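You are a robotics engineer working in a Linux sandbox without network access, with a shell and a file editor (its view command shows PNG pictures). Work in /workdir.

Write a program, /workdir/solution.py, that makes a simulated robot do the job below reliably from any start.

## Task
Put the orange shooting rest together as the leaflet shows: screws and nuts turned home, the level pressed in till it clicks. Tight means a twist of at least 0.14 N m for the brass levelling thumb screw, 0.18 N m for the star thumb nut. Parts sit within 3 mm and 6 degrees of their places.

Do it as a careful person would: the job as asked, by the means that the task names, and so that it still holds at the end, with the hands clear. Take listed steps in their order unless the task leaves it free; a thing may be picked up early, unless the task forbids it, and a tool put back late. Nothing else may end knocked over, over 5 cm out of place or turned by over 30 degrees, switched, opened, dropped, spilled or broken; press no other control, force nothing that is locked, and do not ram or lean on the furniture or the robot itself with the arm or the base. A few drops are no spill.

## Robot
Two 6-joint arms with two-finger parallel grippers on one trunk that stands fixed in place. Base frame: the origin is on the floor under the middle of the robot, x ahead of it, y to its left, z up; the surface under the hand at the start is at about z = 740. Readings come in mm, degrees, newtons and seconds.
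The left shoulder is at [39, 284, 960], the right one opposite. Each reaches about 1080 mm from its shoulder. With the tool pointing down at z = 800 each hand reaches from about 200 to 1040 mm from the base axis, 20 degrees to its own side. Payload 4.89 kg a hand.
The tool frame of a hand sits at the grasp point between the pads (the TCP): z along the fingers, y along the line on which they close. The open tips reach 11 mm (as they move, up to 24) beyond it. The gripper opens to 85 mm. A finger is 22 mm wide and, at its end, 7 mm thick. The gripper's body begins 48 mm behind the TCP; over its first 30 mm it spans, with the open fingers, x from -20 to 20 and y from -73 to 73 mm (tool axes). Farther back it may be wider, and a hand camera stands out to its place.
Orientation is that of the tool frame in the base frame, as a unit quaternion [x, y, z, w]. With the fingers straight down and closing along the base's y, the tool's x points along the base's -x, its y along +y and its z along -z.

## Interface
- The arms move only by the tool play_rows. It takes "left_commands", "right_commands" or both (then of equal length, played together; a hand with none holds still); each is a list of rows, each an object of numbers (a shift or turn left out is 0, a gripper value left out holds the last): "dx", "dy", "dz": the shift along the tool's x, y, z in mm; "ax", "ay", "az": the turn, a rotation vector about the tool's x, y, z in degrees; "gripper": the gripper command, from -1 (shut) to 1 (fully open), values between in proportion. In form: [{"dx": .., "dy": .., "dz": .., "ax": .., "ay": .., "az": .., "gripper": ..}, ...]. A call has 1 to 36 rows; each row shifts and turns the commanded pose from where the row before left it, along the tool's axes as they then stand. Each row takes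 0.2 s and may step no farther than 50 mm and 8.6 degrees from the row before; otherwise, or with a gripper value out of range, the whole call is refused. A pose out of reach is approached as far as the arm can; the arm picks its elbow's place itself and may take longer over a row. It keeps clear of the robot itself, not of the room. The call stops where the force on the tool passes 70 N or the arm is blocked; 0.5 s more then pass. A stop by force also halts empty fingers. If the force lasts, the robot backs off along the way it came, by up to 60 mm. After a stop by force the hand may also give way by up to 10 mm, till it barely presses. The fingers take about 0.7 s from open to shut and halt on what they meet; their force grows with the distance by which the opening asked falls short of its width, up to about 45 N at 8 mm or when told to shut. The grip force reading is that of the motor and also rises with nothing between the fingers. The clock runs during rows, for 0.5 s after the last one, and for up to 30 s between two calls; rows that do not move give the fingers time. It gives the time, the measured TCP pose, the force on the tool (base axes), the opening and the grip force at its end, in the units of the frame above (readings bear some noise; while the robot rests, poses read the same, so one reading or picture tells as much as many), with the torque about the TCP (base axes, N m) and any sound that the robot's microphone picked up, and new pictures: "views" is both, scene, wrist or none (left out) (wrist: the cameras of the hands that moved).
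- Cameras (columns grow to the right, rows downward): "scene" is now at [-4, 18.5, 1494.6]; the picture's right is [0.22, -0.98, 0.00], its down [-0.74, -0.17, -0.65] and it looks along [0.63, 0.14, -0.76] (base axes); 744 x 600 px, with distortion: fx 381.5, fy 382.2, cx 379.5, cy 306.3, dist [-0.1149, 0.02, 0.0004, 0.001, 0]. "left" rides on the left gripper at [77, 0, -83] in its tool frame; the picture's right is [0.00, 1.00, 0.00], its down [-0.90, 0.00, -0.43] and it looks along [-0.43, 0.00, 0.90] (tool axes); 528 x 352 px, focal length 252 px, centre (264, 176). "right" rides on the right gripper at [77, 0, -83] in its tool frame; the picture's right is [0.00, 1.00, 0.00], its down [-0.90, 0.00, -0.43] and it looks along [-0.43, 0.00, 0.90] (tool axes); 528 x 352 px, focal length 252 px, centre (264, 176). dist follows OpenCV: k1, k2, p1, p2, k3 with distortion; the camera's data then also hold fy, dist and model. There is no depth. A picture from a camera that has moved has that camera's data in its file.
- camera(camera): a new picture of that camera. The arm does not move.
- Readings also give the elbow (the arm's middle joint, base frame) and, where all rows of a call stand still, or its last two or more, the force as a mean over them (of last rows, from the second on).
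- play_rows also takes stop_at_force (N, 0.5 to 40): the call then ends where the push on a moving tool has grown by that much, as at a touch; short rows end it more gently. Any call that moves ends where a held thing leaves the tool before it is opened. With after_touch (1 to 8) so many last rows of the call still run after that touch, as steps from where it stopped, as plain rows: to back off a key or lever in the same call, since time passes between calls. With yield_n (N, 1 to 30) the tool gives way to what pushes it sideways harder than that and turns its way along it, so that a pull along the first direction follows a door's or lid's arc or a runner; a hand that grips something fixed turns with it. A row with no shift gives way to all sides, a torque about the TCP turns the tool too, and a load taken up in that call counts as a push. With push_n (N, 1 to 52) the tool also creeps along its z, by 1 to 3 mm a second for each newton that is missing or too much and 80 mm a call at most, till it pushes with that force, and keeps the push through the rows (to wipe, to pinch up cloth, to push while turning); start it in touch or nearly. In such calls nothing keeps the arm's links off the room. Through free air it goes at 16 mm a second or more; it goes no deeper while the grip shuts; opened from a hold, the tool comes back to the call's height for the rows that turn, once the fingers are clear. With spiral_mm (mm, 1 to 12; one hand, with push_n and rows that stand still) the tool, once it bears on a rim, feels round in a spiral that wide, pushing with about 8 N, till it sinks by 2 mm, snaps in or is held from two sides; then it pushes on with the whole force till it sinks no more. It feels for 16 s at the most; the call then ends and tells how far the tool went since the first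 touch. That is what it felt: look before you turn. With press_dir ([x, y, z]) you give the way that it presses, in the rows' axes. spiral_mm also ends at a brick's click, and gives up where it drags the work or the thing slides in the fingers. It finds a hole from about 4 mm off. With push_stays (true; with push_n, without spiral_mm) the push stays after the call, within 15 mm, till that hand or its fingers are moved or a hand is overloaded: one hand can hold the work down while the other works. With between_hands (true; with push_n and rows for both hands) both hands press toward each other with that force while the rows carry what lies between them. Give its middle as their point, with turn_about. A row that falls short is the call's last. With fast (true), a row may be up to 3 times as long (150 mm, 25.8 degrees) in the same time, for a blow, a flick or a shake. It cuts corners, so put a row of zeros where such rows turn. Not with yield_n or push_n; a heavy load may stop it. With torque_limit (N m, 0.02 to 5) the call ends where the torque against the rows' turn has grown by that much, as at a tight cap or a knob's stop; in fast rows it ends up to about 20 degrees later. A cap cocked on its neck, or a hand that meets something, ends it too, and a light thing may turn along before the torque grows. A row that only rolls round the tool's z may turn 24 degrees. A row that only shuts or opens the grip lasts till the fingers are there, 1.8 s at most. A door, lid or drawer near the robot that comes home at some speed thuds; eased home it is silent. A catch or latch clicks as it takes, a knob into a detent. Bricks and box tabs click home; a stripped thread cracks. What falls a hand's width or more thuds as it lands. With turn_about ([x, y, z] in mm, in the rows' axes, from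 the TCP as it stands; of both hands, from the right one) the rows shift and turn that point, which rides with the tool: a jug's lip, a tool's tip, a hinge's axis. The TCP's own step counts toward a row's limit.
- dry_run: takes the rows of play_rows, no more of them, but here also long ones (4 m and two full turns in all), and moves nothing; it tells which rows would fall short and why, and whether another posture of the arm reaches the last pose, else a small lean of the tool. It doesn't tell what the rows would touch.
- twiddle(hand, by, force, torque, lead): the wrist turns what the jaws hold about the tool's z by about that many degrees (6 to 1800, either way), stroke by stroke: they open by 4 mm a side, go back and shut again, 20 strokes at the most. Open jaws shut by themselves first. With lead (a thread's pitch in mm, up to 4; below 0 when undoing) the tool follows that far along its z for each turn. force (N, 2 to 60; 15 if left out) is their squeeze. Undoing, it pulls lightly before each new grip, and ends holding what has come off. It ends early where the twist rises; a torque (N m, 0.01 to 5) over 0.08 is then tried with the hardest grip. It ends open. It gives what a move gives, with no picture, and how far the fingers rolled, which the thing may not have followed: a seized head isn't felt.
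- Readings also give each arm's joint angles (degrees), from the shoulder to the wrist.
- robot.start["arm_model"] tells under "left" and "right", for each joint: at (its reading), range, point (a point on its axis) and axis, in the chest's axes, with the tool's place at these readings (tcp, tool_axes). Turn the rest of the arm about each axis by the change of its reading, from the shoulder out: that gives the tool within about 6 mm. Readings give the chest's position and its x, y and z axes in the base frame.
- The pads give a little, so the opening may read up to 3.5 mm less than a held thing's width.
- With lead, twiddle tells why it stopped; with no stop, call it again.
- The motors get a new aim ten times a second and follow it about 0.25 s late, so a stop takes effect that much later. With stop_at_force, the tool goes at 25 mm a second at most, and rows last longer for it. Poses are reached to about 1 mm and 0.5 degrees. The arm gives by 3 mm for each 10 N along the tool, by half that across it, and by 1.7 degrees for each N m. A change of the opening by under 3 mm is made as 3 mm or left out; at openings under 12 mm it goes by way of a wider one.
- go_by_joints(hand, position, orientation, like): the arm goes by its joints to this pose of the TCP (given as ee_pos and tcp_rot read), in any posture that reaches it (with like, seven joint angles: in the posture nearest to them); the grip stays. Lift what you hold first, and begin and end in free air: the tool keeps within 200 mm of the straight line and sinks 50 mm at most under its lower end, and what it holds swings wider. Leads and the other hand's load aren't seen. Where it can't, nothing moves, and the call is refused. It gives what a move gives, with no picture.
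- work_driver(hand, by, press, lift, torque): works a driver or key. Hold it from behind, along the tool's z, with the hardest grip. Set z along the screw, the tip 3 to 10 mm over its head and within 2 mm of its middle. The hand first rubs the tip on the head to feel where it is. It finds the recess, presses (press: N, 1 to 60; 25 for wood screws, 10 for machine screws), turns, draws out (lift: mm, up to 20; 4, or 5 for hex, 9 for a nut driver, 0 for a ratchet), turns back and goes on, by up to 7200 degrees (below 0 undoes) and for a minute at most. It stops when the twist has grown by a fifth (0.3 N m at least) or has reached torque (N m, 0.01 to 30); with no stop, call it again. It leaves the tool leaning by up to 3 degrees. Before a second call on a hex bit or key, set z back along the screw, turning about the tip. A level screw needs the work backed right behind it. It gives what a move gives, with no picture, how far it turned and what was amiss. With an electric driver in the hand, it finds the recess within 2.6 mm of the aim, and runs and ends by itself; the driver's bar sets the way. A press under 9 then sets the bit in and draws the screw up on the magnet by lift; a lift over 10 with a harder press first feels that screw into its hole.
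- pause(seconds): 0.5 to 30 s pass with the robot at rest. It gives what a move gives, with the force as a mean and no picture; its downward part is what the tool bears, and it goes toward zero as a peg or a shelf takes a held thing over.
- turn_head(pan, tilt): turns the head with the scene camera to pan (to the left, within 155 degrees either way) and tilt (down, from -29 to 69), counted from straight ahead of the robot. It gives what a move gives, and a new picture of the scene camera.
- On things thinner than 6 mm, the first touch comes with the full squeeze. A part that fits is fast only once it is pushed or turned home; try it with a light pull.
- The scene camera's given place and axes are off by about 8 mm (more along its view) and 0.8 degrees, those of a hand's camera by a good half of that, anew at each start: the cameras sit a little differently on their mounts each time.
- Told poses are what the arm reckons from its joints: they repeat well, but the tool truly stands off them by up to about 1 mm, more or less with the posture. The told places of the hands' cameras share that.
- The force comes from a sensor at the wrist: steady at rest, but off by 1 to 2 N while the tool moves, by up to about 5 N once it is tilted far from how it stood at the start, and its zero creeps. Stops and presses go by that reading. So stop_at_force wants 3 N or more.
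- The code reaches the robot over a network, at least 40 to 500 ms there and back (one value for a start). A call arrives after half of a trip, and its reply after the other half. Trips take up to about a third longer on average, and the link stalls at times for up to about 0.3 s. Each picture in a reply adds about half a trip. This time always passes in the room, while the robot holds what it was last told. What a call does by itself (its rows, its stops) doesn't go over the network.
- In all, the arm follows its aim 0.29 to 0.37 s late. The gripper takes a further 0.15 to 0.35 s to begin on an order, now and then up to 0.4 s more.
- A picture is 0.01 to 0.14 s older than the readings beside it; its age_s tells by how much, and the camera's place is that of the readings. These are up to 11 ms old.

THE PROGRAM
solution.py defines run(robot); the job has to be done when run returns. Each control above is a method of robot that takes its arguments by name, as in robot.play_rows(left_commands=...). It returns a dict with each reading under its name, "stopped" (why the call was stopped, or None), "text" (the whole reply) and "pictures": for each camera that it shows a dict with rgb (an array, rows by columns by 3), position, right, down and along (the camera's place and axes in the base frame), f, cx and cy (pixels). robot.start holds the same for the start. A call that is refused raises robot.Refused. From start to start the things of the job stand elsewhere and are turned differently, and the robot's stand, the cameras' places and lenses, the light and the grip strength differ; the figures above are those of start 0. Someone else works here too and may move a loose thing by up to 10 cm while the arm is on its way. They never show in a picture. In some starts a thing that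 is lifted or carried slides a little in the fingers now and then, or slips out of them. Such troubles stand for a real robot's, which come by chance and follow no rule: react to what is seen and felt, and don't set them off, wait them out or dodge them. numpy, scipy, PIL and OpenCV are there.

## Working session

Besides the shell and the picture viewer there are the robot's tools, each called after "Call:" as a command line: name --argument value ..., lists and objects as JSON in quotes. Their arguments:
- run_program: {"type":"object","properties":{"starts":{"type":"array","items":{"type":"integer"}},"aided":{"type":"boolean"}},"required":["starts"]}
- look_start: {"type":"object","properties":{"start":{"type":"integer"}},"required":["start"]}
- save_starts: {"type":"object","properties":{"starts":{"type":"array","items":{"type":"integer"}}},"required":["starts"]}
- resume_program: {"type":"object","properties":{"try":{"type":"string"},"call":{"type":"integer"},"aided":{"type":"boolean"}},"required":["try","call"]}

Start 0 reads:
time: 0.0
left_ee_pos: [567.7, 207.9, 1081.4]
left_tcp_rot: [-0.001, 1.0, 0.001, 0.002]
left_wrist_force: [0.0, 0.0, 0.0]
left_wrist_torque: [0.0, 0.0, 0.0]
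left_finger_gap: 85.2
left_grasp_force: 0.1
left_joint angles: [8.6, 6.2, 0.0, 92.5, 98.9, 90.1, 8.8]
left_elbow: [104.0, 406.2, 1383.0]
right_ee_pos: [643.8, -247.6, 1096.0]
right_tcp_rot: [0.001, 1.0, 0.0, 0.0]
right_wrist_force: [0.0, 0.0, 0.0]
right_wrist_torque: [0.0, 0.0, 0.0]
right_finger_gap: 85.2
right_grasp_force: 0.0
right_joint angles: [3.7, 14.0, 0.0, 81.0, 95.0, 90.0, 3.8]
right_elbow: [162.2, -405.9, 1372.2]
chest position: [0.1, -0.1, 960.1]
chest axes: [[1.0, 0.0, 0.0], [0.0, 1.0, 0.0], [0.0, 0.0, 1.0]]
head pan, tilt: [12.7, 49.7]
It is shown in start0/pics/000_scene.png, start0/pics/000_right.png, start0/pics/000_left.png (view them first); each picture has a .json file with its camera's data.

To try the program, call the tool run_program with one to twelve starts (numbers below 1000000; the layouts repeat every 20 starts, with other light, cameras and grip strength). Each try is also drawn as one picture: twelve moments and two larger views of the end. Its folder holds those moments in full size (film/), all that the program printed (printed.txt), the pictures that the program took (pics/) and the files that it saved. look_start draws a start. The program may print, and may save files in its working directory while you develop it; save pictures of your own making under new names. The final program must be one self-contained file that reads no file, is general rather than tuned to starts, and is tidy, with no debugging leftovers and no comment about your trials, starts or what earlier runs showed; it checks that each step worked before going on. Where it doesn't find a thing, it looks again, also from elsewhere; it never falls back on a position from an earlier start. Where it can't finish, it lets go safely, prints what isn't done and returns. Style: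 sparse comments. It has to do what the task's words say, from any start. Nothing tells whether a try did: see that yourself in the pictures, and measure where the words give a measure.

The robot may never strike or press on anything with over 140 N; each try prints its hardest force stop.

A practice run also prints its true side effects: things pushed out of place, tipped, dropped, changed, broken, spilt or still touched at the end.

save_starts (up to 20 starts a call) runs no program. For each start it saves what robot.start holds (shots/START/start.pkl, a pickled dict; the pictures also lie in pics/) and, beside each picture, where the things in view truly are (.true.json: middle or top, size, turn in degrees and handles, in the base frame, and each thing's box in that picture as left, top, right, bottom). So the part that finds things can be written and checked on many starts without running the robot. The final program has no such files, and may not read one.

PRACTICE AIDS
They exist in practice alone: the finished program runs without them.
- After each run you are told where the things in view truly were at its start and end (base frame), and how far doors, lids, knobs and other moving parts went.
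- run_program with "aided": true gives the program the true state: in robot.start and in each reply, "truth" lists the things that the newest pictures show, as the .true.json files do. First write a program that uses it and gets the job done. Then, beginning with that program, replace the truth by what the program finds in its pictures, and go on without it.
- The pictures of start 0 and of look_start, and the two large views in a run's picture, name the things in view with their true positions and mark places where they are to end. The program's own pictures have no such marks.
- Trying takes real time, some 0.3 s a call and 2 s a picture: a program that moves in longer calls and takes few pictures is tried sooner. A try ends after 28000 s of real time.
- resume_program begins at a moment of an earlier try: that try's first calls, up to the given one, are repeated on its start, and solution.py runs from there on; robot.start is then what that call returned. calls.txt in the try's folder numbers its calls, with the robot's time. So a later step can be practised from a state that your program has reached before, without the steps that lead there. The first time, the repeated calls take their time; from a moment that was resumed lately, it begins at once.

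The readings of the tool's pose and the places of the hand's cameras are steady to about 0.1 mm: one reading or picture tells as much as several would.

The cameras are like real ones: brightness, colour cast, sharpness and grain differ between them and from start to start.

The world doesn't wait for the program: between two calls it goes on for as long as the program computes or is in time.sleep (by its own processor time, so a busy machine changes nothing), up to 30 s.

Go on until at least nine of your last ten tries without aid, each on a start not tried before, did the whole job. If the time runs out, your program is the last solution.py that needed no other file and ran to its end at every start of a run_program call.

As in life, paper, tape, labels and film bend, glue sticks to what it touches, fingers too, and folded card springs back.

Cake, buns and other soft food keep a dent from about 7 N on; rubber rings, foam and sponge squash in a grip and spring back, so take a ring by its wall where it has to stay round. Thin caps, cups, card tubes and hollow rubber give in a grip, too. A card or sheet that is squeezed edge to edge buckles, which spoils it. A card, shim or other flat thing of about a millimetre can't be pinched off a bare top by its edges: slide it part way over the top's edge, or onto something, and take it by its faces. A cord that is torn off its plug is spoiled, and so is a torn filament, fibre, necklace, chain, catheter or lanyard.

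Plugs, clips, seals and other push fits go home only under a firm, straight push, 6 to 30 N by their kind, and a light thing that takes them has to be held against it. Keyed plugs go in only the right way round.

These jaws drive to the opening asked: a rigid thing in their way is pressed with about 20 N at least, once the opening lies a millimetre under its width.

```bash
cd /workdir; ls -laR . | head -50; cat start0/pics/*.json; nproc; free -g; python3 -c "import cv2, scipy, numpy; print(cv2.__version__, scipy.__version__, numpy.__version__)"
```

```text
.:
total 16
drwxr-xr-x  4 agent agent 4096 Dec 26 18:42 .
drwxr-xr-x 22 root  root  4096 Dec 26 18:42 ..
drwxr-xr-x  2 agent agent 4096 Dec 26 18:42 pics
drwxr-xr-x  3 agent agent 4096 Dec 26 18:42 start0

./pics:
total 8
drwxr-xr-x 2 agent agent 4096 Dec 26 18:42 .
drwxr-xr-x 4 agent agent 4096 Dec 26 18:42 ..

./start0:
total 12
drwxr-xr-x 3 agent agent 4096 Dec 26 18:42 .
drwxr-xr-x 4 agent agent 4096 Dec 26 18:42 ..
drwxr-xr-x 2 agent agent 4096 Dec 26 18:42 pics

./start0/pics:
total 1176
drwxr-xr-x 2 agent agent   4096 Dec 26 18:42 .
drwxr-xr-x 3 agent agent   4096 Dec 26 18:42 ..
-rw-r--r-- 1 agent agent    192 Jan  1  1970 000_left.json
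-rw-r--r-- 1 agent agent 307199 Jan  1  1970 000_left.png
-rw-r--r-- 1 agent agent    192 Jan  1  1970 000_right.json
-rw-r--r-- 1 agent agent 233386 Jan  1  1970 000_right.png
-rw-r--r-- 1 agent agent    269 Jan  1  1970 000_scene.json
-rw-r--r-- 1 agent agent 639652 Jan  1  1970 000_scene.png
{"position": [490.8, 208.0, 1164.9], "right": [-0.0031, 1.0, 0.0007], "down": [0.9016, 0.0024, 0.4328], "along": [0.4328, 0.002, -0.9016], "f": 252.1, "cx": 264.0, "cy": 176.0, "age_s": 0.037}{"position": [567.4, -247.3, 1179.2], "right": [0.0005, 1.0, -0.0001], "down": [0.9028, -0.0004, 0.43], "along": [0.43, -0.0003, -0.9028], "f": 252.1, "cx": 264.0, "cy": 176.0, "age_s": 0.038}{"position": [-4.0, 18.5, 1494.6], "right": [0.2198, -0.9756, 0.0], "down": [-0.7435, -0.1675, -0.6474], "along": [0.6315, 0.1423, -0.7622], "f": 381.5, "cx": 379.5, "cy": 306.3, "fy": 382.2, "dist": [-0.1149, 0.02, 0.0004, 0.001, 0], "model": "radial", "age_s": 0.049}2
               total        used        free      shared  buff/cache   available
Mem:               3           0           3           0           0           3
Swap:              0           0           0
4.12.0 1.16.1 2.3.5
```

View /workdir/start0/pics/000_scene.png

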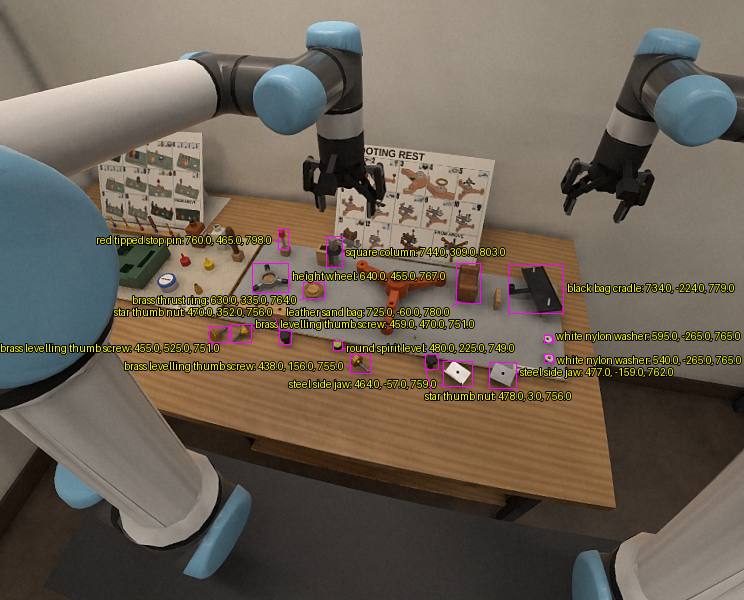

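View /workdir/start0/pics/000_right.png

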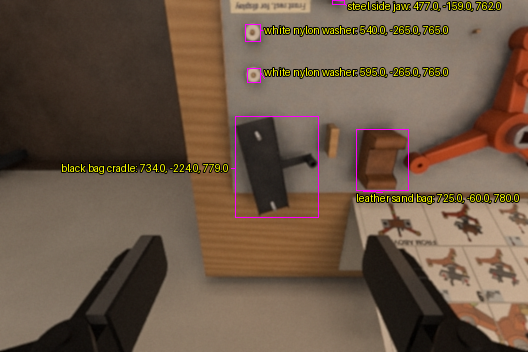

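View /workdir/start0/pics/000_left.png

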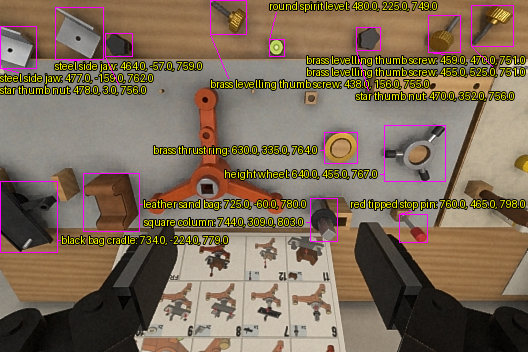

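Call:
save_starts --starts '[0,1,2,3,4,5,6,7,8,9,10,11,12,13,14,15,16,17,18,19]'

```text
shots/0: start.pkl, pics/000_scene.true.json, pics/000_right.true.json, pics/000_left.true.json
shots/1: start.pkl, pics/000_scene.true.json, pics/000_right.true.json, pics/000_left.true.json
shots/2: start.pkl, pics/000_scene.true.json, pics/000_right.true.json, pics/000_left.true.json
shots/3: start.pkl, pics/000_scene.true.json, pics/000_right.true.json, pics/000_left.true.json
shots/4: start.pkl, pics/000_scene.true.json, pics/000_right.true.json, pics/000_left.true.json
shots/5: start.pkl, pics/000_scene.true.json, pics/000_right.true.json, pics/000_left.true.json
shots/6: start.pkl, pics/000_scene.true.json, pics/000_right.true.json, pics/000_left.true.json
shots/7: start.pkl, pics/000_scene.true.json, pics/000_right.true.json, pics/000_left.true.json
shots/8: start.pkl, pics/000_scene.true.json, pics/000_right.true.json, pics/000_left.true.json
shots/9: start.pkl, pics/000_scene.true.json, pics/000_right.true.json, pics/000_left.true.json
shots/10: start.pkl, pics/000_scene.true.json, pics/000_right.true.json, pics/000_left.true.json
shots/11: start.pkl, pics/000_scene.true.json, pics/000_right.true.json, pics/000_left.true.json
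shots/12: start.pkl, pics/000_scene.true.json, pics/000_right.true.json, pics/000_left.true.json
shots/13: start.pkl, pics/000_scene.true.json, pics/000_right.true.json, pics/000_left.true.json
shots/14: start.pkl, pics/000_scene.true.json, pics/000_right.true.json, pics/000_left.true.json
shots/15: start.pkl, pics/000_scene.true.json, pics/000_right.true.json, pics/000_left.true.json
shots/16: start.pkl, pics/000_scene.true.json, pics/000_right.true.json, pics/000_left.true.json
shots/17: start.pkl, pics/000_scene.true.json, pics/000_right.true.json, pics/000_left.true.json
shots/18: start.pkl, pics/000_scene.true.json, pics/000_right.true.json, pics/000_left.true.json
shots/19: start.pkl, pics/000_scene.true.json, pics/000_right.true.json, pics/000_left.true.json
```

Call:
look_start --start 1

```text
time: 0.0
left_ee_pos: [541.9, 143.2, 1099.1]
left_tcp_rot: [0.0, 1.0, 0.0, 0.0]
left_wrist_force: [0.0, 0.0, 0.0]
left_wrist_torque: [0.0, 0.0, 0.0]
left_finger_gap: 85.1
left_grasp_force: 0.1
left_joint angles: [15.9, 6.7, 0.0, 89.3, 96.0, 90.0, 16.0]
left_elbow: [106.0, 400.0, 1382.1]
right_ee_pos: [549.6, -322.3, 1043.3]
right_tcp_rot: [0.0, 1.0, 0.0, 0.0]
right_wrist_force: [0.0, 0.0, 0.0]
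right_wrist_torque: [0.0, 0.0, 0.0]
right_finger_gap: 85.1
right_grasp_force: 0.0
right_joint angles: [-4.3, 0.3, 0.0, 104.5, 104.8, 90.0, -4.3]
right_elbow: [62.1, -412.9, 1385.1]
chest position: [-0.2, 0.0, 960.0]
chest axes: [[1.0, 0.0, 0.0], [0.0, 1.0, 0.0], [0.0, 0.0, 1.0]]
head pan, tilt: [1.0, 52.0]
pictures: runs/002_start1/pics/000_scene.png, runs/002_start1/pics/000_right.png, runs/002_start1/pics/000_left.png
```

```bash
cd /workdir; ls shots/0 shots/0/pics runs/*; cat shots/0/pics/000_scene.true.json | python3 -m json.tool --compact; python3 -c "
import pickle
d=pickle.load(open('shots/0/start.pkl','rb'))
for k,v in d.items():
    if k!='pictures': print(k, v)
"
```

```text
runs/002_start1:
pics

shots/0:
pics
start.pkl

shots/0/pics:
000_left.json
000_left.png
000_left.true.json
000_right.json
000_right.png
000_right.true.json
000_scene.json
000_scene.png
000_scene.true.json
{"time_s":0.0,"things":[{"name":"brass thrust ring","centre":[630.0,335.0,764.0],"size":[54.0,54.0,4.0],"yaw":-90.0,"tilt":0,"foot_top_z":[762.0,766.0],"box":[303,282,324,298]},{"name":"height wheel","centre":[640.0,455.0,767.0],"size":[87.0,101.0,14.0],"yaw":-90.0,"tilt":0,"foot_top_z":[760.0,774.0],"box":[252,263,288,292]},{"name":"square column","centre":[744.0,309.0,803.0],"size":[44.0,44.0,94.0],"yaw":143.0,"tilt":1,"foot_top_z":[756.0,850.0],"box":[326,236,342,267]},{"name":"black bag cradle","centre":[734.0,-224.0,779.0],"size":[172.0,113.0,58.0],"yaw":10.0,"tilt":13,"foot_top_z":[729.0,829.0],"box":[508,265,563,313]},{"name":"red tipped stop pin","centre":[760.0,465.0,798.0],"size":[18.0,18.0,83.0],"yaw":-90.0,"tilt":0,"foot_top_z":[757.0,840.0],"box":[278,229,288,249]},{"name":"steel side jaw","centre":[464.0,-57.0,759.0],"size":[39.0,50.0,28.0],"yaw":-30.0,"tilt":19,"foot_top_z":[740.0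,779.0],"box":[443,361,472,386]},{"name":"white nylon washer","centre":[595.0,-265.0,765.0],"size":[20.0,20.0,3.0],"yaw":-90.0,"tilt":0,"foot_top_z":[764.0,767.0],"box":[544,335,552,343]},{"name":"steel side jaw","centre":[477.0,-159.0,762.0],"size":[39.0,50.0,28.0],"yaw":-18.0,"tilt":30,"foot_top_z":[740.0,784.0],"box":[489,362,516,388]},{"name":"white nylon washer","centre":[540.0,-265.0,765.0],"size":[20.0,20.0,3.0],"yaw":-90.0,"tilt":0,"foot_top_z":[764.0,767.0],"box":[544,354,553,362]},{"name":"leather sand bag","centre":[725.0,-60.0,780.0],"size":[90.0,50.0,56.0],"yaw":0.0,"tilt":0,"foot_top_z":[752.0,808.0],"box":[456,263,480,303]},{"name":"brass levelling thumb screw","centre":[459.0,470.0,751.0],"size":[30.0,30.0,47.0],"yaw":143.0,"tilt":72,"foot_top_z":[729.0,772.0],"box":[231,324,251,342]},{"name":"brass levelling thumb screw","centre":[455.0,525.0,751.0],"size":[30.0,30.0,47.0],"yaw":-21.0,"tilt":72,"foot_top_z":[729.0,772.0],"box":[209,326,228,342]},{"name":"brass levelling thumb screw","centre":[438.0,156.0,755.0],"size":[30.0,30.0,47.0],"yaw":-124.0,"tilt":90,"foot_top_z":[740.0,770.0],"box":[350,354,370,373]},{"name":"round spirit level","centre":[480.0,225.0,749.0],"size":[22.0,22.0,19.0],"yaw":88.0,"tilt":0,"foot_top_z":[740.0,759.0],"box":[333,341,342,350]},{"name":"star thumb nut","centre":[470.0,352.0,756.0],"size":[29.0,29.0,33.0],"yaw":-28.0,"tilt":0,"foot_top_z":[740.0,773.0],"box":[279,330,291,344]},{"name":"star thumb nut","centre":[478.0,3.0,756.0],"size":[29.0,29.0,33.0],"yaw":58.0,"tilt":0,"foot_top_z":[740.0,773.0],"box":[425,354,438,369]}]}
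stopped None
text time: 0.0
left_ee_pos: [567.7, 207.9, 1081.4]
left_tcp_rot: [-0.001, 1.0, 0.001, 0.002]
left_wrist_force: [0.0, 0.0, 0.0]
left_wrist_torque: [0.0, 0.0, 0.0]
left_finger_gap: 85.2
left_grasp_force: 0.1
left_joint angles: [8.6, 6.2, 0.0, 92.5, 98.9, 90.1, 8.8]
left_elbow: [104.0, 406.2, 1383.0]
right_ee_pos: [643.8, -247.6, 1096.0]
right_tcp_rot: [0.001, 1.0, 0.0, 0.0]
right_wrist_force: [0.0, 0.0, 0.0]
right_wrist_torque: [0.0, 0.0, 0.0]
right_finger_gap: 85.2
right_grasp_force: 0.0
right_joint angles: [3.7, 14.0, 0.0, 81.0, 95.0, 90.0, 3.8]
right_elbow: [162.2, -405.9, 1372.2]
chest position: [0.1, -0.1, 960.1]
chest axes: [[1.0, 0.0, 0.0], [0.0, 1.0, 0.0], [0.0, 0.0, 1.0]]
head pan, tilt: [12.7, 49.7]
time 0.0
left_ee_pos [567.7, 207.9, 1081.4]
left_tcp_rot [-0.001, 1.0, 0.001, 0.002]
left_wrist_force [0.0, 0.0, 0.0]
left_wrist_torque [0.0, 0.0, 0.0]
left_finger_gap 85.2
left_grasp_force 0.1
left_joint angles [8.6, 6.2, 0.0, 92.5, 98.9, 90.1, 8.8]
left_elbow [104.0, 406.2, 1383.0]
right_ee_pos [643.8, -247.6, 1096.0]
right_tcp_rot [0.001, 1.0, 0.0, 0.0]
right_wrist_force [0.0, 0.0, 0.0]
right_wrist_torque [0.0, 0.0, 0.0]
right_finger_gap 85.2
right_grasp_force 0.0
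right_joint angles [3.7, 14.0, 0.0, 81.0, 95.0, 90.0, 3.8]
right_elbow [162.2, -405.9, 1372.2]
chest position [0.1, -0.1, 960.1]
chest axes [[1.0, 0.0, 0.0], [0.0, 1.0, 0.0], [0.0, 0.0, 1.0]]
head pan, tilt [12.7, 49.7]
arm_model {'left': {'at': [8.62, 6.16, 0.0, 92.54, 98.85, 90.09, 8.77], 'range': [[-170.0, 170.0], [-95.0, 112.0], [0.0, 0.0], [2.0, 164.0], [-66.0, 273.0], [-170.0, 170.0], [-175.0, 175.0]], 'point': [[60.0, 420.0, 0.0], [39.3, 283.6, 0.0], [39.3, 283.6, 0.0], [104.0, 406.2, 422.5], [487.2, 348.2, 363.2], [468.1, 222.6, 363.2], [567.3, 207.7, 263.5]], 'axis': [[0.0, 0.0, -1.0], [0.1499, 0.9887, 0.0], [0.0, 0.0, 0.0], [0.1499, 0.9887, 0.0], [-0.1499, -0.9887, 0.0], [0.9887, -0.1499, 0.0026], [-0.0028, -0.0011, 1.0]], 'slides': [False, False, False, False, False, False, False], 'tcp': [567.7, 207.9, 121.5], 'tool_axes': [[-1.0, -0.0026, -0.0028], [-0.0026, 1.0, 0.0011], [0.0028, 0.0011, -1.0]]}, 'right': {'at': [3.72, 14.05, 0.0, 80.96, 95.0, 89.99, 3.78], 'range': [[-170.0, 170.0], [-95.0, 112.0], [0.0, 0.0], [2.0, 164.0], [-66.0, 273.0], [-170.0, 170.0], [-175.0, 175.0]], 'point': [[60.0, -420.0, 0.0], [51.0, -282.3, 0.0], [51.0, -282.3, 0.0], [162.5, -406.3, 412.3], [552.2, -381.0, 378.1], [543.9, -254.2, 378.1], [643.7, -247.7, 278.1]], 'axis': [[0.0, 0.0, 1.0], [-0.0649, 0.9979, 0.0], [0.0, 0.0, 0.0], [-0.0649, 0.9979, 0.0], [0.0649, -0.9979, 0.0], [-0.9979, -0.0649, 0.0001], [-0.0001, 0.0001, -1.0]], 'slides': [False, False, False, False, False, False, False], 'tcp': [643.7, -247.7, 136.0], 'tool_axes': [[-1.0, 0.0011, 0.0001], [0.0011, 1.0, 0.0001], [-0.0001, 0.0001, -1.0]]}}
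```

View /workdir/runs/002_start1/pics/000_scene.png

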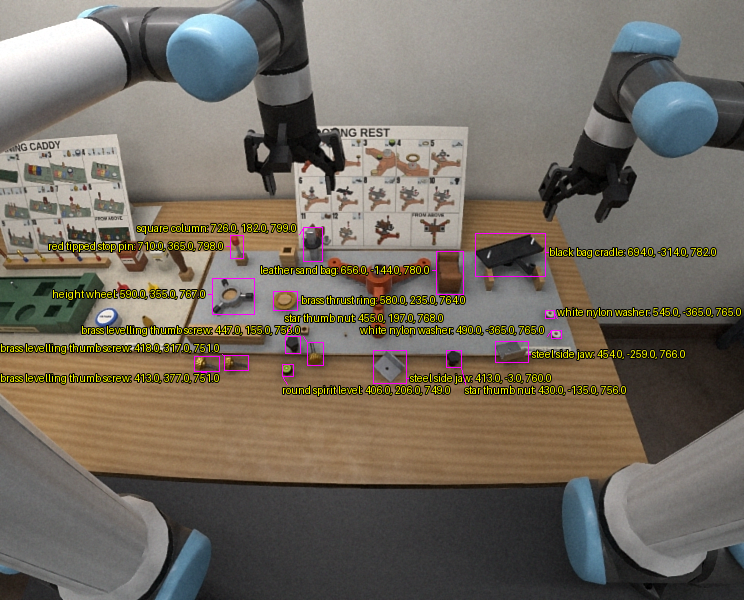

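```bash
cd /workdir; python3 -c "
import json,collections
T=collections.defaultdict(list)
for s in range(20):
    seen=[]
    for c in ['scene','left','right']:
        for t in json.load(open(f'shots/{s}/pics/000_{c}.true.json'))['things']:
            k=(t['name'],tuple(t['centre']))
            if k not in seen:
                seen.append(k); T[t['name']].append((s,t))
for n in T:
    print(n, T[n][0][1]['size'])
    print('   '+'; '.join('%d:(%d,%d,%d) y%d t%d'%(s,*t['centre'],t['yaw'],t['tilt']) for s,t in T[n]))
"
python3 -c "
import cv2,numpy as np
ims=[cv2.imread(f'/workdir/shots/{s}/pics/000_scene.png') for s in range(20)]
for k in range(2):
    rows=[np.hstack([cv2.resize(im[100:450],None,fx=0.9,fy=0.9) for im in ims[k*10+r*2:k*10+r*2+2]]) for r in range(5)]
    cv2.imwrite(f'/workdir/pics/all{k}.png',np.vstack(rows))
"
```

```text
brass thrust ring [54.0, 54.0, 4.0]
   0:(630,335,764) y-90 t0; 1:(580,235,764) y-90 t0; 2:(730,335,764) y-90 t0; 3:(630,285,764) y-90 t0; 4:(780,185,764) y-90 t0; 5:(680,335,764) y-90 t0; 6:(580,285,764) y-90 t0; 7:(730,235,764) y-90 t0; 8:(680,335,764) y-90 t0; 9:(680,235,764) y-90 t0; 10:(580,235,764) y-90 t0; 11:(680,285,764) y-90 t0; 12:(680,235,764) y-90 t0; 13:(680,335,764) y-90 t0; 14:(730,235,764) y-90 t0; 15:(680,235,764) y-90 t0; 16:(730,335,764) y-90 t0; 17:(730,285,764) y-90 t0; 18:(630,335,764) y-90 t0; 19:(580,335,764) y-90 t0
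height wheel [87.0, 101.0, 14.0]
   0:(640,455,767) y-90 t0; 1:(590,355,767) y-90 t0; 2:(740,455,767) y-90 t0; 3:(640,405,767) y-90 t0; 4:(790,305,767) y-90 t0; 5:(690,455,767) y-90 t0; 6:(590,405,767) y-90 t0; 7:(740,355,767) y-90 t0; 8:(690,455,767) y-90 t0; 9:(690,355,767) y-90 t0; 10:(590,355,767) y-90 t0; 11:(690,405,767) y-90 t0; 12:(690,355,767) y-90 t0; 13:(690,455,767) y-90 t0; 14:(740,355,767) y-90 t0; 15:(690,355,767) y-90 t0; 16:(740,455,767) y-90 t0; 17:(740,405,767) y-90 t0; 18:(640,455,767) y-90 t0; 19:(590,455,767) y-90 t0
square column [44.0, 44.0, 94.0]
   0:(744,309,803) y143 t1; 1:(726,182,799) y-96 t0; 2:(801,344,799) y27 t0; 3:(734,242,799) y-17 t0; 4:(900,190,803) y-90 t0; 5:(830,262,772) y51 t77; 6:(656,259,799) y-114 t0; 7:(830,182,799) y1 t0; 8:(800,340,803) y-90 t0; 9:(758,213,799) y163 t0; 10:(711,200,799) y21 t0; 11:(774,244,799) y-23 t0; 12:(814,189,799) y39 t0; 13:(811,289,799) y-104 t0; 14:(825,214,803) y-122 t2; 15:(800,206,801) y119 t6; 16:(873,292,799) y-96 t0; 17:(797,287,799) y162 t0; 18:(706,297,799) y-132 t0; 19:(678,300,799) y-80 t0
black bag cradle [172.0, 113.0, 58.0]
   0:(734,-224,779) y10 t13; 1:(694,-314,782) y116 t4; 2:(840,-267,784) y172 t8; 3:(782,-318,781) y-147 t5; 4:(944,-398,781) y-58 t0; 5:(806,-209,782) y-113 t5; 6:(738,-269,781) y-54 t0; 7:(824,-305,775) y-129 t27; 8:(803,-290,784) y-147 t4; 9:(773,-300,787) y-90 t0; 10:(672,-390,786) y-99 t3; 11:(819,-283,781) y129 t0; 12:(809,-362,783) y175 t6; 13:(778,-221,784) y120 t5; 14:(857,-310,782) y20 t5; 15:(827,-310,781) y166 t4; 16:(793,-230,787) y88 t0; 17:(845,-277,781) y177 t0; 18:(745,-296,783) y161 t7; 19:(722,-213,781) y58 t0
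red tipped stop pin [18.0, 18.0, 83.0]
   0:(760,465,798) y-90 t0; 1:(710,365,798) y-90 t0; 2:(860,465,798) y-90 t0; 3:(760,415,798) y-90 t0; 4:(910,315,798) y-90 t0; 5:(810,465,798) y-90 t0; 6:(710,415,798) y-90 t0; 7:(860,365,798) y-90 t0; 8:(810,465,798) y-90 t0; 9:(810,365,798) y-90 t0; 10:(710,365,798) y-90 t0; 11:(810,415,798) y-90 t0; 12:(810,365,798) y-90 t0; 13:(810,465,798) y-90 t0; 14:(860,365,798) y-90 t0; 15:(810,365,798) y-90 t0; 16:(860,465,798) y-90 t0; 17:(860,415,798) y-90 t0; 18:(760,465,798) y-90 t0; 19:(710,465,798) y-90 t0
steel side jaw [39.0, 50.0, 28.0]
   0:(464,-57,759) y-30 t19; 0:(477,-159,762) y-18 t30; 1:(413,-3,760) y139 t14; 1:(454,-259,766) y15 t0; 2:(584,-144,762) y-3 t33; 2:(561,-243,754) y-164 t0; 3:(589,-251,766) y-121 t0; 3:(470,-63,761) y148 t13; 4:(610,-33,754) y93 t0; 4:(677,-481,762) y-157 t20; 5:(537,-195,764) y-104 t22; 5:(497,-136,754) y-89 t0; 6:(430,-168,762) y-156 t18; 6:(385,-331,754) y160 t0; 7:(656,-155,766) y106 t0; 7:(581,-250,762) y64 t17; 8:(491,-261,754) y72 t0; 8:(513,-163,754) y-59 t0; 9:(528,-80,762) y114 t15; 9:(532,-198,762) y-109 t18; 10:(429,-113,762) y161 t18; 10:(431,-343,763) y122 t17; 11:(517,-128,754) y-159 t0; 11:(620,-188,766) y-131 t0; 12:(479,5,754) y-104 t0; 12:(482,-203,754) y136 t0; 13:(520,37,760) y-11 t19; 13:(600,-150,766) y84 t0; 14:(535,-43,754) y-58 t0; 14:(690,-302,766) y148 t0; 15:(520,-206,761) y-123 t18; 15:(530,-413,761) y-6 t28; 16:(630,-102,766) y31 t0; 16:(596,-177,766) y-164 t0; 17:(698,-372,763) y48 t18; 17:(580,-337,762) y121 t16; 18:(517,-70,766) y-78 t0; 18:(466,-283,754) y28 t0; 19:(408,-192,754) y19 t0; 19:(471,-177,766) y-169 t0
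white nylon washer [20.0, 20.0, 3.0]
   0:(595,-265,765) y-90 t0; 0:(540,-265,765) y-90 t0; 1:(545,-365,765) y-90 t0; 1:(490,-365,765) y-90 t0; 2:(695,-265,765) y-90 t0; 2:(640,-265,765) y-90 t0; 3:(595,-315,765) y-90 t0; 3:(540,-315,765) y-90 t0; 4:(745,-415,765) y-90 t0; 4:(690,-415,765) y-90 t0; 5:(645,-265,765) y-90 t0; 5:(590,-265,765) y-90 t0; 6:(545,-315,765) y-90 t0; 6:(490,-315,765) y-90 t0; 7:(695,-365,765) y-90 t0; 7:(640,-365,765) y-90 t0; 8:(645,-265,765) y-90 t0; 8:(590,-265,765) y-90 t0; 9:(645,-365,765) y-90 t0; 9:(590,-365,765) y-90 t0; 10:(545,-365,765) y-90 t0; 10:(490,-365,765) y-90 t0; 11:(645,-315,765) y-90 t0; 11:(590,-315,765) y-90 t0; 12:(645,-365,765) y-90 t0; 12:(590,-365,765) y-90 t0; 13:(645,-265,765) y-90 t0; 13:(590,-265,765) y-90 t0; 14:(695,-365,765) y-90 t0; 14:(640,-365,765) y-90 t0; 15:(645,-365,765) y-90 t0; 15:(590,-365,765) y-90 t0; 16:(695,-265,765) y-90 t0; 16:(640,-265,765) y-90 t0; 17:(695,-315,765) y-90 t0; 17:(640,-315,765) y-90 t0; 18:(595,-265,765) y-90 t0; 18:(540,-265,765) y-90 t0; 19:(545,-265,765) y-90 t0; 19:(490,-265,765) y-90 t0
leather sand bag [90.0, 50.0, 56.0]
   0:(725,-60,780) y0 t0; 1:(656,-144,780) y179 t0; 2:(825,-60,780) y0 t0; 3:(725,-110,780) y0 t0; 4:(869,-235,780) y21 t0; 5:(775,-60,780) y0 t0; 6:(675,-110,780) y0 t0; 7:(793,-158,780) y-3 t0; 8:(808,-91,780) y-77 t0; 9:(762,-161,780) y-23 t0; 10:(675,-160,780) y0 t0; 11:(775,-110,780) y0 t0; 12:(708,-201,780) y-166 t0; 13:(775,-60,780) y0 t0; 14:(825,-160,780) y0 t0; 15:(776,-150,780) y4 t0; 16:(770,-67,780) y-90 t0; 17:(776,-113,780) y178 t0; 18:(750,-84,780) y-65 t0; 19:(675,-60,780) y0 t0
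brass levelling thumb screw [30.0, 30.0, 47.0]
   0:(459,470,751) y143 t72; 0:(455,525,751) y-21 t72; 0:(438,156,755) y-124 t90; 1:(418,317,751) y-90 t72; 1:(413,377,751) y-100 t72; 1:(447,155,756) y106 t92; 2:(557,474,751) y-98 t72; 2:(570,220,755) y-99 t90; 2:(564,499,755) y-2 t90; 3:(544,281,767) y-65 t90; 3:(436,119,751) y-91 t72; 3:(433,415,751) y-99 t72; 4:(649,351,767) y86 t90; 4:(610,252,751) y95 t72; 4:(662,130,767) y77 t90; 5:(503,495,751) y-79 t72; 5:(497,166,751) y60 t72; 5:(502,285,755) y45 t90; 6:(528,407,766) y3 t90; 6:(415,219,751) y179 t72; 6:(512,283,767) y-56 t90; 7:(560,355,751) y27 t72; 7:(539,416,751) y-47 t72; 7:(595,-53,767) y-161 t90; 8:(489,460,755) y86 t90; 8:(478,360,751) y-106 t72; 8:(517,434,754) y134 t90; 9:(504,276,751) y-119 t72; 9:(475,63,751) y-108 t72; 9:(501,431,755) y114 t90; 10:(403,204,751) y-109 t72; 10:(512,270,767) y76 t90; 10:(388,122,751) y109 t72; 11:(493,435,751) y55 t72; 11:(515,246,751) y110 t72; 11:(476,68,755) y-18 t90; 12:(499,178,755) y20 t90; 12:(475,140,751) y-105 t72; 12:(530,123,754) y-166 t90; 13:(509,461,751) y-101 t72; 13:(511,531,751) y43 t72; 13:(485,216,755) y161 t90; 14:(549,449,751) y114 t72; 14:(578,260,750) y98 t72; 14:(562,153,755) y31 t90; 15:(482,339,751) y-88 t72; 15:(519,214,751) y53 t72; 15:(605,273,767) y-149 t90; 16:(583,410,755) y-146 t91; 16:(544,519,751) y-134 t72; 16:(561,142,755) y97 t90; 17:(649,349,779) y-178 t1; 17:(608,283,767) y-116 t90; 17:(597,134,756) y-151 t92; 18:(455,461,751) y33 t72; 18:(475,386,751) y55 t72; 18:(449,346,751) y4 t72; 19:(463,347,767) y7 t90; 19:(527,325,767) y35 t90; 19:(410,269,751) y3 t72
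round spirit level [22.0, 22.0, 19.0]
   0:(480,225,749) y88 t0; 1:(406,206,749) y158 t0; 2:(550,25,749) y-72 t0; 3:(453,186,749) y-51 t0; 4:(592,185,749) y-99 t0; 5:(509,188,749) y30 t0; 6:(420,389,749) y-179 t0; 7:(538,-25,749) y-35 t0; 8:(534,299,749) y19 t0; 9:(506,41,749) y-83 t180; 10:(429,382,749) y98 t0; 11:(552,399,761) y121 t0; 12:(628,180,761) y-94 t0; 13:(491,334,749) y-19 t0; 14:(543,397,749) y155 t180; 15:(513,-66,749) y-99 t0; 16:(539,259,749) y50 t0; 17:(537,199,749) y-46 t0; 18:(476,147,749) y20 t0; 19:(418,216,749) y-10 t0
star thumb nut [29.0, 29.0, 33.0]
   0:(470,352,756) y-28 t0; 0:(478,3,756) y58 t0; 1:(455,197,768) y-93 t0; 1:(430,-135,756) y169 t0; 2:(567,292,756) y28 t0; 2:(587,102,756) y48 t0; 3:(442,46,756) y-135 t0; 3:(496,-161,768) y130 t0; 4:(697,-187,768) y73 t0; 4:(585,129,756) y-161 t0; 5:(529,389,756) y82 t0; 5:(480,-55,756) y-161 t0; 6:(511,-112,768) y-152 t0; 6:(386,-278,754) y63 t90; 7:(541,92,756) y142 t0; 7:(538,168,756) y21 t0; 8:(482,28,756) y40 t0; 8:(583,-125,768) y114 t0; 9:(495,-4,756) y-32 t0; 9:(482,192,756) y-153 t0; 10:(530,-159,768) y101 t0; 10:(426,-233,756) y-146 t0; 11:(607,291,768) y-41 t0; 11:(534,-196,756) y-21 t0; 12:(610,304,768) y-69 t0; 12:(512,251,756) y111 t0; 13:(537,305,756) y-84 t0; 13:(548,108,768) y-170 t0; 14:(605,75,768) y-173 t0; 14:(585,-211,756) y-123 t0; 15:(498,265,756) y-97 t0; 15:(550,142,768) y-72 t0; 16:(532,320,756) y-29 t0; 16:(530,-19,756) y-173 t0; 17:(526,43,756) y83 t180; 17:(585,209,756) y113 t0; 18:(470,46,756) y107 t0; 18:(438,270,756) y49 t0; 19:(547,-41,768) y151 t0; 19:(419,-40,756) y-86 t0
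```

View /workdir/pics/all0.png

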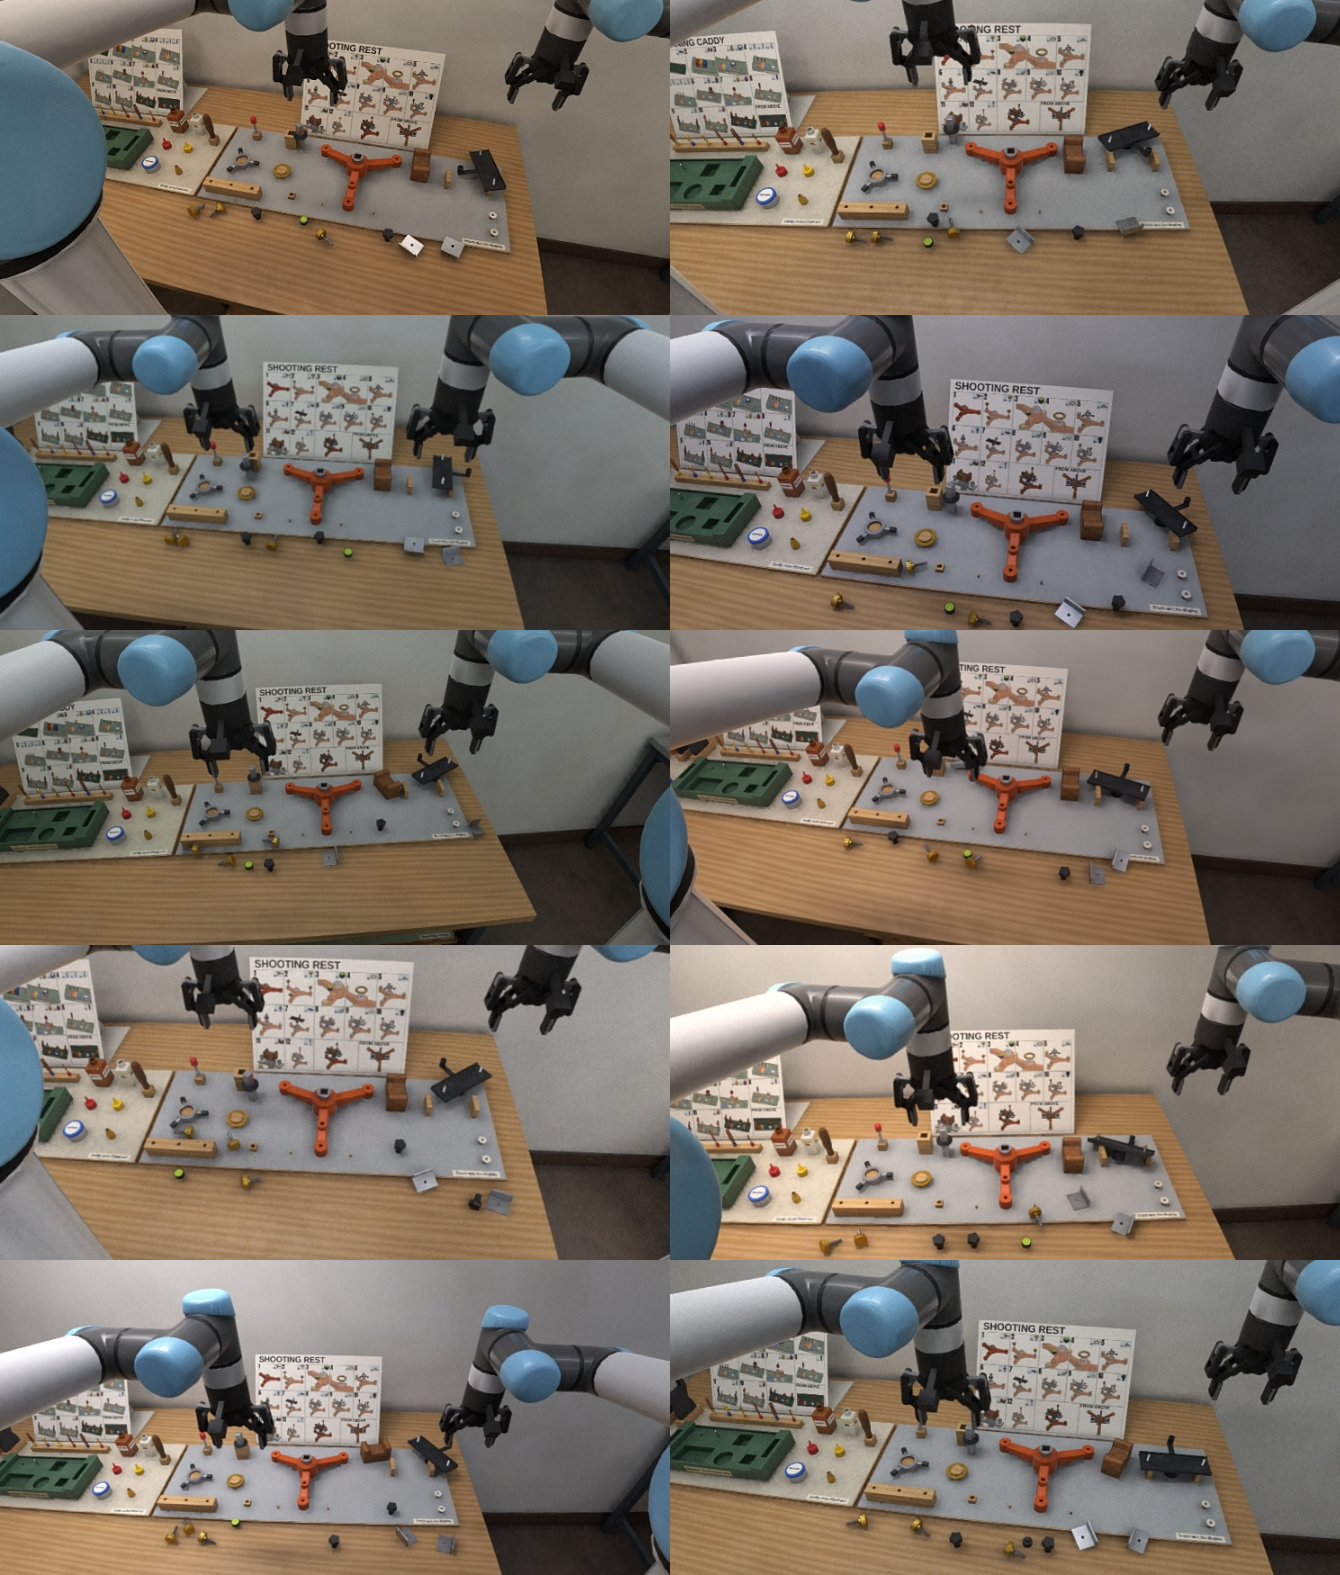

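```bash
mkdir -p /workdir/dev; cd /workdir; cat > dev/base.py <<'EOF'
import numpy as np, cv2, pickle, os, sys, time
from scipy.spatial.transform import Rotation as Rot
def Rz(a): return Rot.from_euler('z',a,degrees=True).as_matrix()
def Ry(a): return Rot.from_euler('y',a,degrees=True).as_matrix()
def Rx(a): return Rot.from_euler('x',a,degrees=True).as_matrix()
DOWN=np.diag([-1.,1,-1])
CAMP=np.array([77.,0,-83])
class B:
    def __init__(s,robot):
        s.r=robot; s.last=robot.start; s.n=0
    def pose(s,h):
        return np.array(s.last[h+'_ee_pos'],float), Rot.from_quat(s.last[h+'_tcp_rot']).as_matrix()
    def rows(s,h,p,R,step=45,astep=8,grip=None):
        p0,R0=s.pose(h); p=np.array(p,float)
        rv=Rot.from_matrix(R0.T@R).as_rotvec(degrees=True)
        n=int(max(1,np.ceil(np.linalg.norm(p-p0)/step),np.ceil(np.linalg.norm(rv)/astep)))
        out=[];Rc=R0
        for i in range(n):
            d=Rc.T@(p-p0)/n; a=rv/n
            row=dict(dx=d[0],dy=d[1],dz=d[2],ax=a[0],ay=a[1],az=a[2])
            row={k:float(v) for k,v in row.items()}
            if grip is not None: row['gripper']=grip
            out.append(row); Rc=Rc@Rot.from_rotvec(a,degrees=True).as_matrix()
        return out
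    def move(s,h,p,R,step=45,astep=8,grip=None,**kw):
        rows=s.rows(h,p,R,step,astep,grip)
        for i in range(0,len(rows),36):
            s.last=s.r.play_rows(**{h+'_commands':rows[i:i+36]},**kw)
            if s.last['stopped']: print('STOP',s.last['stopped']); break
        return s.last
    def shot(s,h,name):
        r=s.r.camera(camera=h); pic=r['pictures'][h]
        d=dict(pic); d['tcp']=s.pose(h) if h!='scene' else None
        pickle.dump(d,open(name+'.pkl','wb'))
        return d
    def look(s,h,target,R,dist):
        al=R@np.array([-0.43,0,0.9028])
        p=np.array(target,float)-al*dist-R@CAMP
        return p
EOF
cat > dev/e1.py <<'EOF'
def run(robot):
    b=B(robot)
    print(os.getcwd(), sys.argv, dir(robot))
    R=Ry(-45)@DOWN
    b.move('left',[560,250,1100],DOWN)
    b.move('right',[560,-300,1100],DOWN)
    for y in (150,30):
      for z in (980,880):
        p=b.look('left',[850,y,z],R,260)
        r=b.move('left',p,R)
        print(p,r['left_ee_pos'],r['left_joint angles'])
        b.shot('left',f'l_{y}_{z}')
    print(r['text'])
EOF
cat dev/base.py dev/e1.py > solution.py
python3 -c "
import pickle,numpy as np,cv2
d=pickle.load(open('shots/1/start.pkl','rb'))['pictures']['scene']
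print({k:v for k,v in d.items() if k!='rgb'})
K=np.array([[d['f'],0,d['cx']],[0,d['fy'],d['cy']],[0,0,1]])
for uv in [(297,249),(463,248),(296,128),(468,127)]:
    n=cv2.undistortPoints(np.array([[uv]],float),K,np.array(d['dist']))[0,0]
    r=np.array(d['right'])*n[0]+np.array(d['down'])*n[1]+np.array(d['along']); p=np.array(d['position'])
    print([np.round(p+r*(z-p[2])/r[2]) for z in (745,950,1000,1050)])
"
```

```text
{'position': array([-4.5000e+00,  1.4000e+00,  1.4912e+03]), 'right': array([ 0.0172, -0.9999,  0.    ]), 'down': array([-0.788 , -0.0136, -0.6155]), 'along': array([ 0.6154,  0.0106, -0.7881]), 'f': 410.1, 'cx': 379.5, 'cy': 306.3, 'fy': 410.9, 'dist': array([-0.1149,  0.02  ,  0.0004,  0.001 ,  0.    ]), 'model': 'radial', 'age_s': 0.13}
[array([764., 230., 745.]), array([553., 167., 950.]), array([ 501.,  152., 1000.]), array([ 450.,  137., 1050.])]
[array([ 775., -204.,  745.]), array([ 561., -147.,  950.]), array([ 509., -134., 1000.]), array([ 456., -120., 1050.])]
[array([1396.,  330.,  745.]), array([1011.,  240.,  950.]), array([ 917.,  218., 1000.]), array([ 823.,  196., 1050.])]
[array([1414., -297.,  745.]), array([1024., -215.,  950.]), array([ 929., -195., 1000.]), array([ 834., -175., 1050.])]
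```

```bash
cd /workdir; cat > dev/e1.py <<'EOF'
def run(robot):
    b=B(robot)
    print(os.getcwd(), sys.argv, dir(robot))
    R=Ry(-45)@DOWN
    b.move('right',[520,-400,1100],DOWN)
    b.move('left',[560,200,1100],R)
    def leaf(y,z): return [770+(z-745)*0.36,y,z]
    p=b.look('left',leaf(20,930),R,330)
    b.move('left',p,R); b.shot('left','l_all')
    for z,ys in ((970,(160,70,-20,-110)),(900,(-110,-20,70,160)),(825,(160,70,-20,-110))):
      for y in ys:
        p=b.look('left',leaf(y,z),R,165)
        r=b.move('left',p,R)
        print(p,r['left_ee_pos'],r['left_joint angles'])
        b.shot('left',f'l_{y}_{z}')
    print(r['text'])
EOF
cat dev/base.py dev/e1.py > solution.py
```

```text
(no output)
```

Call:
run_program --starts '[1]'

```text
start 1: the program ran to its end; ended at 22 s after 28 calls; force stops 0; side effects: none; picture: runs/003_start1/film.png
truly, at the start (base frame, mm): brass thrust ring middle [580.0, 235.0, 764.0], turned -90.0 degrees; height wheel middle [590.0, 355.0, 767.0], turned -90.0 degrees; square column middle [726.0, 182.0, 799.0], turned -96.0 degrees; black bag cradle middle [694.0, -314.0, 782.0], turned 116.0 degrees; red tipped stop pin middle [710.0, 365.0, 798.0], turned -90.0 degrees; steel side jaw middle [413.0, -3.0, 760.0], turned 139.0 degrees; white nylon washer middle [545.0, -365.0, 765.0], turned -90.0 degrees; steel side jaw middle [454.0, -259.0, 766.0], turned 15.0 degrees; white nylon washer middle [490.0, -365.0, 765.0], turned -90.0 degrees; leather sand bag middle [656.0, -144.0, 780.0], turned 179.0 degrees; brass levelling thumb screw middle [418.0, 317.0, 751.0], turned -90.0 degrees; brass levelling thumb screw middle [413.0, 377.0, 751.0], turned -100.0 degrees; brass levelling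 thumb screw middle [447.0, 155.0, 756.0], turned 106.0 degrees; round spirit level middle [406.0, 206.0, 749.0], turned 158.0 degrees; star thumb nut middle [455.0, 197.0, 768.0], turned -93.0 degrees; star thumb nut middle [430.0, -135.0, 756.0], turned 169.0 degrees
truly, at the end (base frame, mm): black bag cradle middle [694.0, -314.0, 782.0], turned 116.0 degrees; steel side jaw middle [413.0, -3.0, 760.0], turned 139.0 degrees; white nylon washer middle [545.0, -365.0, 765.0], turned -90.0 degrees; steel side jaw middle [454.0, -259.0, 766.0], turned 15.0 degrees; white nylon washer middle [490.0, -365.0, 765.0], turned -90.0 degrees; leather sand bag middle [656.0, -144.0, 780.0], turned 179.0 degrees; brass levelling thumb screw middle [447.0, 155.0, 756.0], turned 106.0 degrees; round spirit level middle [406.0, 206.0, 749.0], turned 158.0 degrees; star thumb nut middle [430.0, -135.0, 756.0], turned 169.0 degrees; shooting rest leaflet middle [864.0, 20.0, 873.0], turned -90.0 degrees; orange tripod base middle [593.0, 20.0, 788.0], turned -90.0 degrees; grey work board middle [600.0, 20.0, 773.0], turned -90.0 degrees
', '__doc__', '__eq__', '__firstlineno__', '__format__', '__ge__', '__getattr__', '__getattribute__', '__getstate__', '__gt__', '__hash__', '__init__', '__init_subclass__', '__le__', '__lt__', '__module__', '__ne__', '__new__', '__reduce__', '__reduce_ex__', '__repr__', '__setattr__', '__sizeof__', '__static_attributes__', '__str__', '__subclasshook__', '__weakref__', '_answer', '_n', 'start']
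[ 808.63581853  160.         1020.92017353] [808.2, 160.8, 1020.6] [11.9, 30.1, 0.0, 91.6, 166.0, 98.3, 8.6]
[ 808.63581853   70.         1020.92017353] [808.3, 69.9, 1021.4] [19.8, 34.9, 0.0, 83.3, 161.5, 103.9, 14.4]
[ 808.63581853  -20.         1020.92017353] [809.2, -19.8, 1020.6] [26.7, 41.2, 0.0, 72.0, 154.8, 108.8, 19.4]
[ 808.63581853 -110.         1020.92017353] [808.5, -110.3, 1021.0] [32.7, 48.9, 0.0, 57.7, 146.5, 112.4, 24.6]
[ 783.43581853 -110.          950.92017353] [784.1, -109.6, 951.1] [33.6, 50.0, 0.0, 66.5, 156.4, 112.9, 25.4]
[783.43581853 -20.         950.92017353] [782.8, -20.9, 951.7] [27.7, 43.1, 0.0, 80.1, 164.8, 109.4, 20.2]
[783.43581853  70.         950.92017353] [783.3, 70.4, 950.6] [20.5, 37.6, 0.0, 90.7, 171.1, 104.3, 14.7]
[783.43581853 160.         950.92017353] [783.6, 160.2, 950.7] [12.6, 33.3, 0.0, 98.8, 176.2, 98.9, 9.1]
[756.43581853 160.         875.92017353] [756.9, 159.6, 876.2] [13.1, 38.7, 0.0, 104.8, 188.1, 99.2, 9.2]
[756.43581853  70.         875.92017353] [756.6, 70.0, 876.0] [21.5, 42.3, 0.0, 96.5, 181.6, 105.1, 15.5]
[756.43581853 -20.         875.92017353] [756.3, -20.1, 876.0] [28.7, 47.0, 0.0, 86.1, 174.2, 110.0, 21.2]
[ 756.43581853 -110.          875.92017353] [756.4, -109.7, 876.4] [34.9, 53.1, 0.0, 72.9, 165.2, 114.0, 26.3]
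time: 22.3
left_ee_pos: [756.4, -109.7, 876.4]
left_tcp_rot: [0.0, 0.924, 0.001, 0.382]
left_wrist_force: [-0.3, -1.2, -3.3]
left_wrist_torque: [0.06, -0.28, 0.12]
left_finger_gap: 85.1
left_grasp_force: 0.0
left_joint angles: [34.9, 53.1, 0.0, 72.9, 165.2, 114.0, 26.3]
left_elbow: [334.9, 220.1, 1215.1]
right_ee_pos: [519.9, -399.8, 1099.8]
right_tcp_rot: [0.0, 1.0, 0.0, 0.0]
right_wrist_force: [0.5, -0.2, 0.2]
right_wrist_torque: [0.02, 0.07, -0.02]
right_finger_gap: 85.1
right_grasp_force: 0.1
right_joint angles: [-14.4, -6.7, 0.0, 102.6, 95.9, 90.0, -14.4]
right_elbow: [14.2, -401.0, 1382.0]
left joints allow a turn about the tool's z of: [200.0, -140.0]
chest position: [-0.2, -0.1, 960.0]
chest axes: [[1.0, -0.0001, 0.0], [0.0001, 1.0, 0.0], [0.0, 0.0, 1.0]]
head pan, tilt: [1.0, 52.0]
```

```bash
cd /workdir; ls runs/003_start1 runs/003_start1/*/ | head -80; head -c 600 runs/003_start1/printed.txt; cat runs/003_start1/calls.txt | head -5 | cut -c1-300
```

```text
runs/003_start1:
calls.txt
film
film.png
l_-110_825.pkl
l_-110_900.pkl
l_-110_970.pkl
l_-20_825.pkl
l_-20_900.pkl
l_-20_970.pkl
l_160_825.pkl
l_160_900.pkl
l_160_970.pkl
l_70_825.pkl
l_70_900.pkl
l_70_970.pkl
l_all.pkl
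pics
printed.txt
solution.py

runs/003_start1/film/:
00_0s.png
01_0s.png
02_5s.png
03_5s.png
04_11s.png
05_11s.png
06_17s.png
07_17s.png
08_22s.png
09_22s.png
10_22s.png
11_22s.png

runs/003_start1/pics/:
000_left.json
000_left.png
000_right.json
000_right.png
000_scene.json
000_scene.png
005_left.json
005_left.png
007_left.json
007_left.png
009_left.json
009_left.png
011_left.json
011_left.png
014_left.json
014_left.png
016_left.json
016_left.png
018_left.json
018_left.png
020_left.json
020_left.png
023_left.json
023_left.png
025_left.json
025_left.png
027_left.json
027_left.png
029_left.json
029_left.png
032_left.json
032_left.png
[ 808.63581853  160.         1020.92017353] [808.2, 160.8, 1020.6] [11.9, 30.1, 0.0, 91.61 1.3 s play_rows
2 3.3 s play_rows
3 5.2 s play_rows
4 5.3 s camera
5 7.1 s play_rows
```

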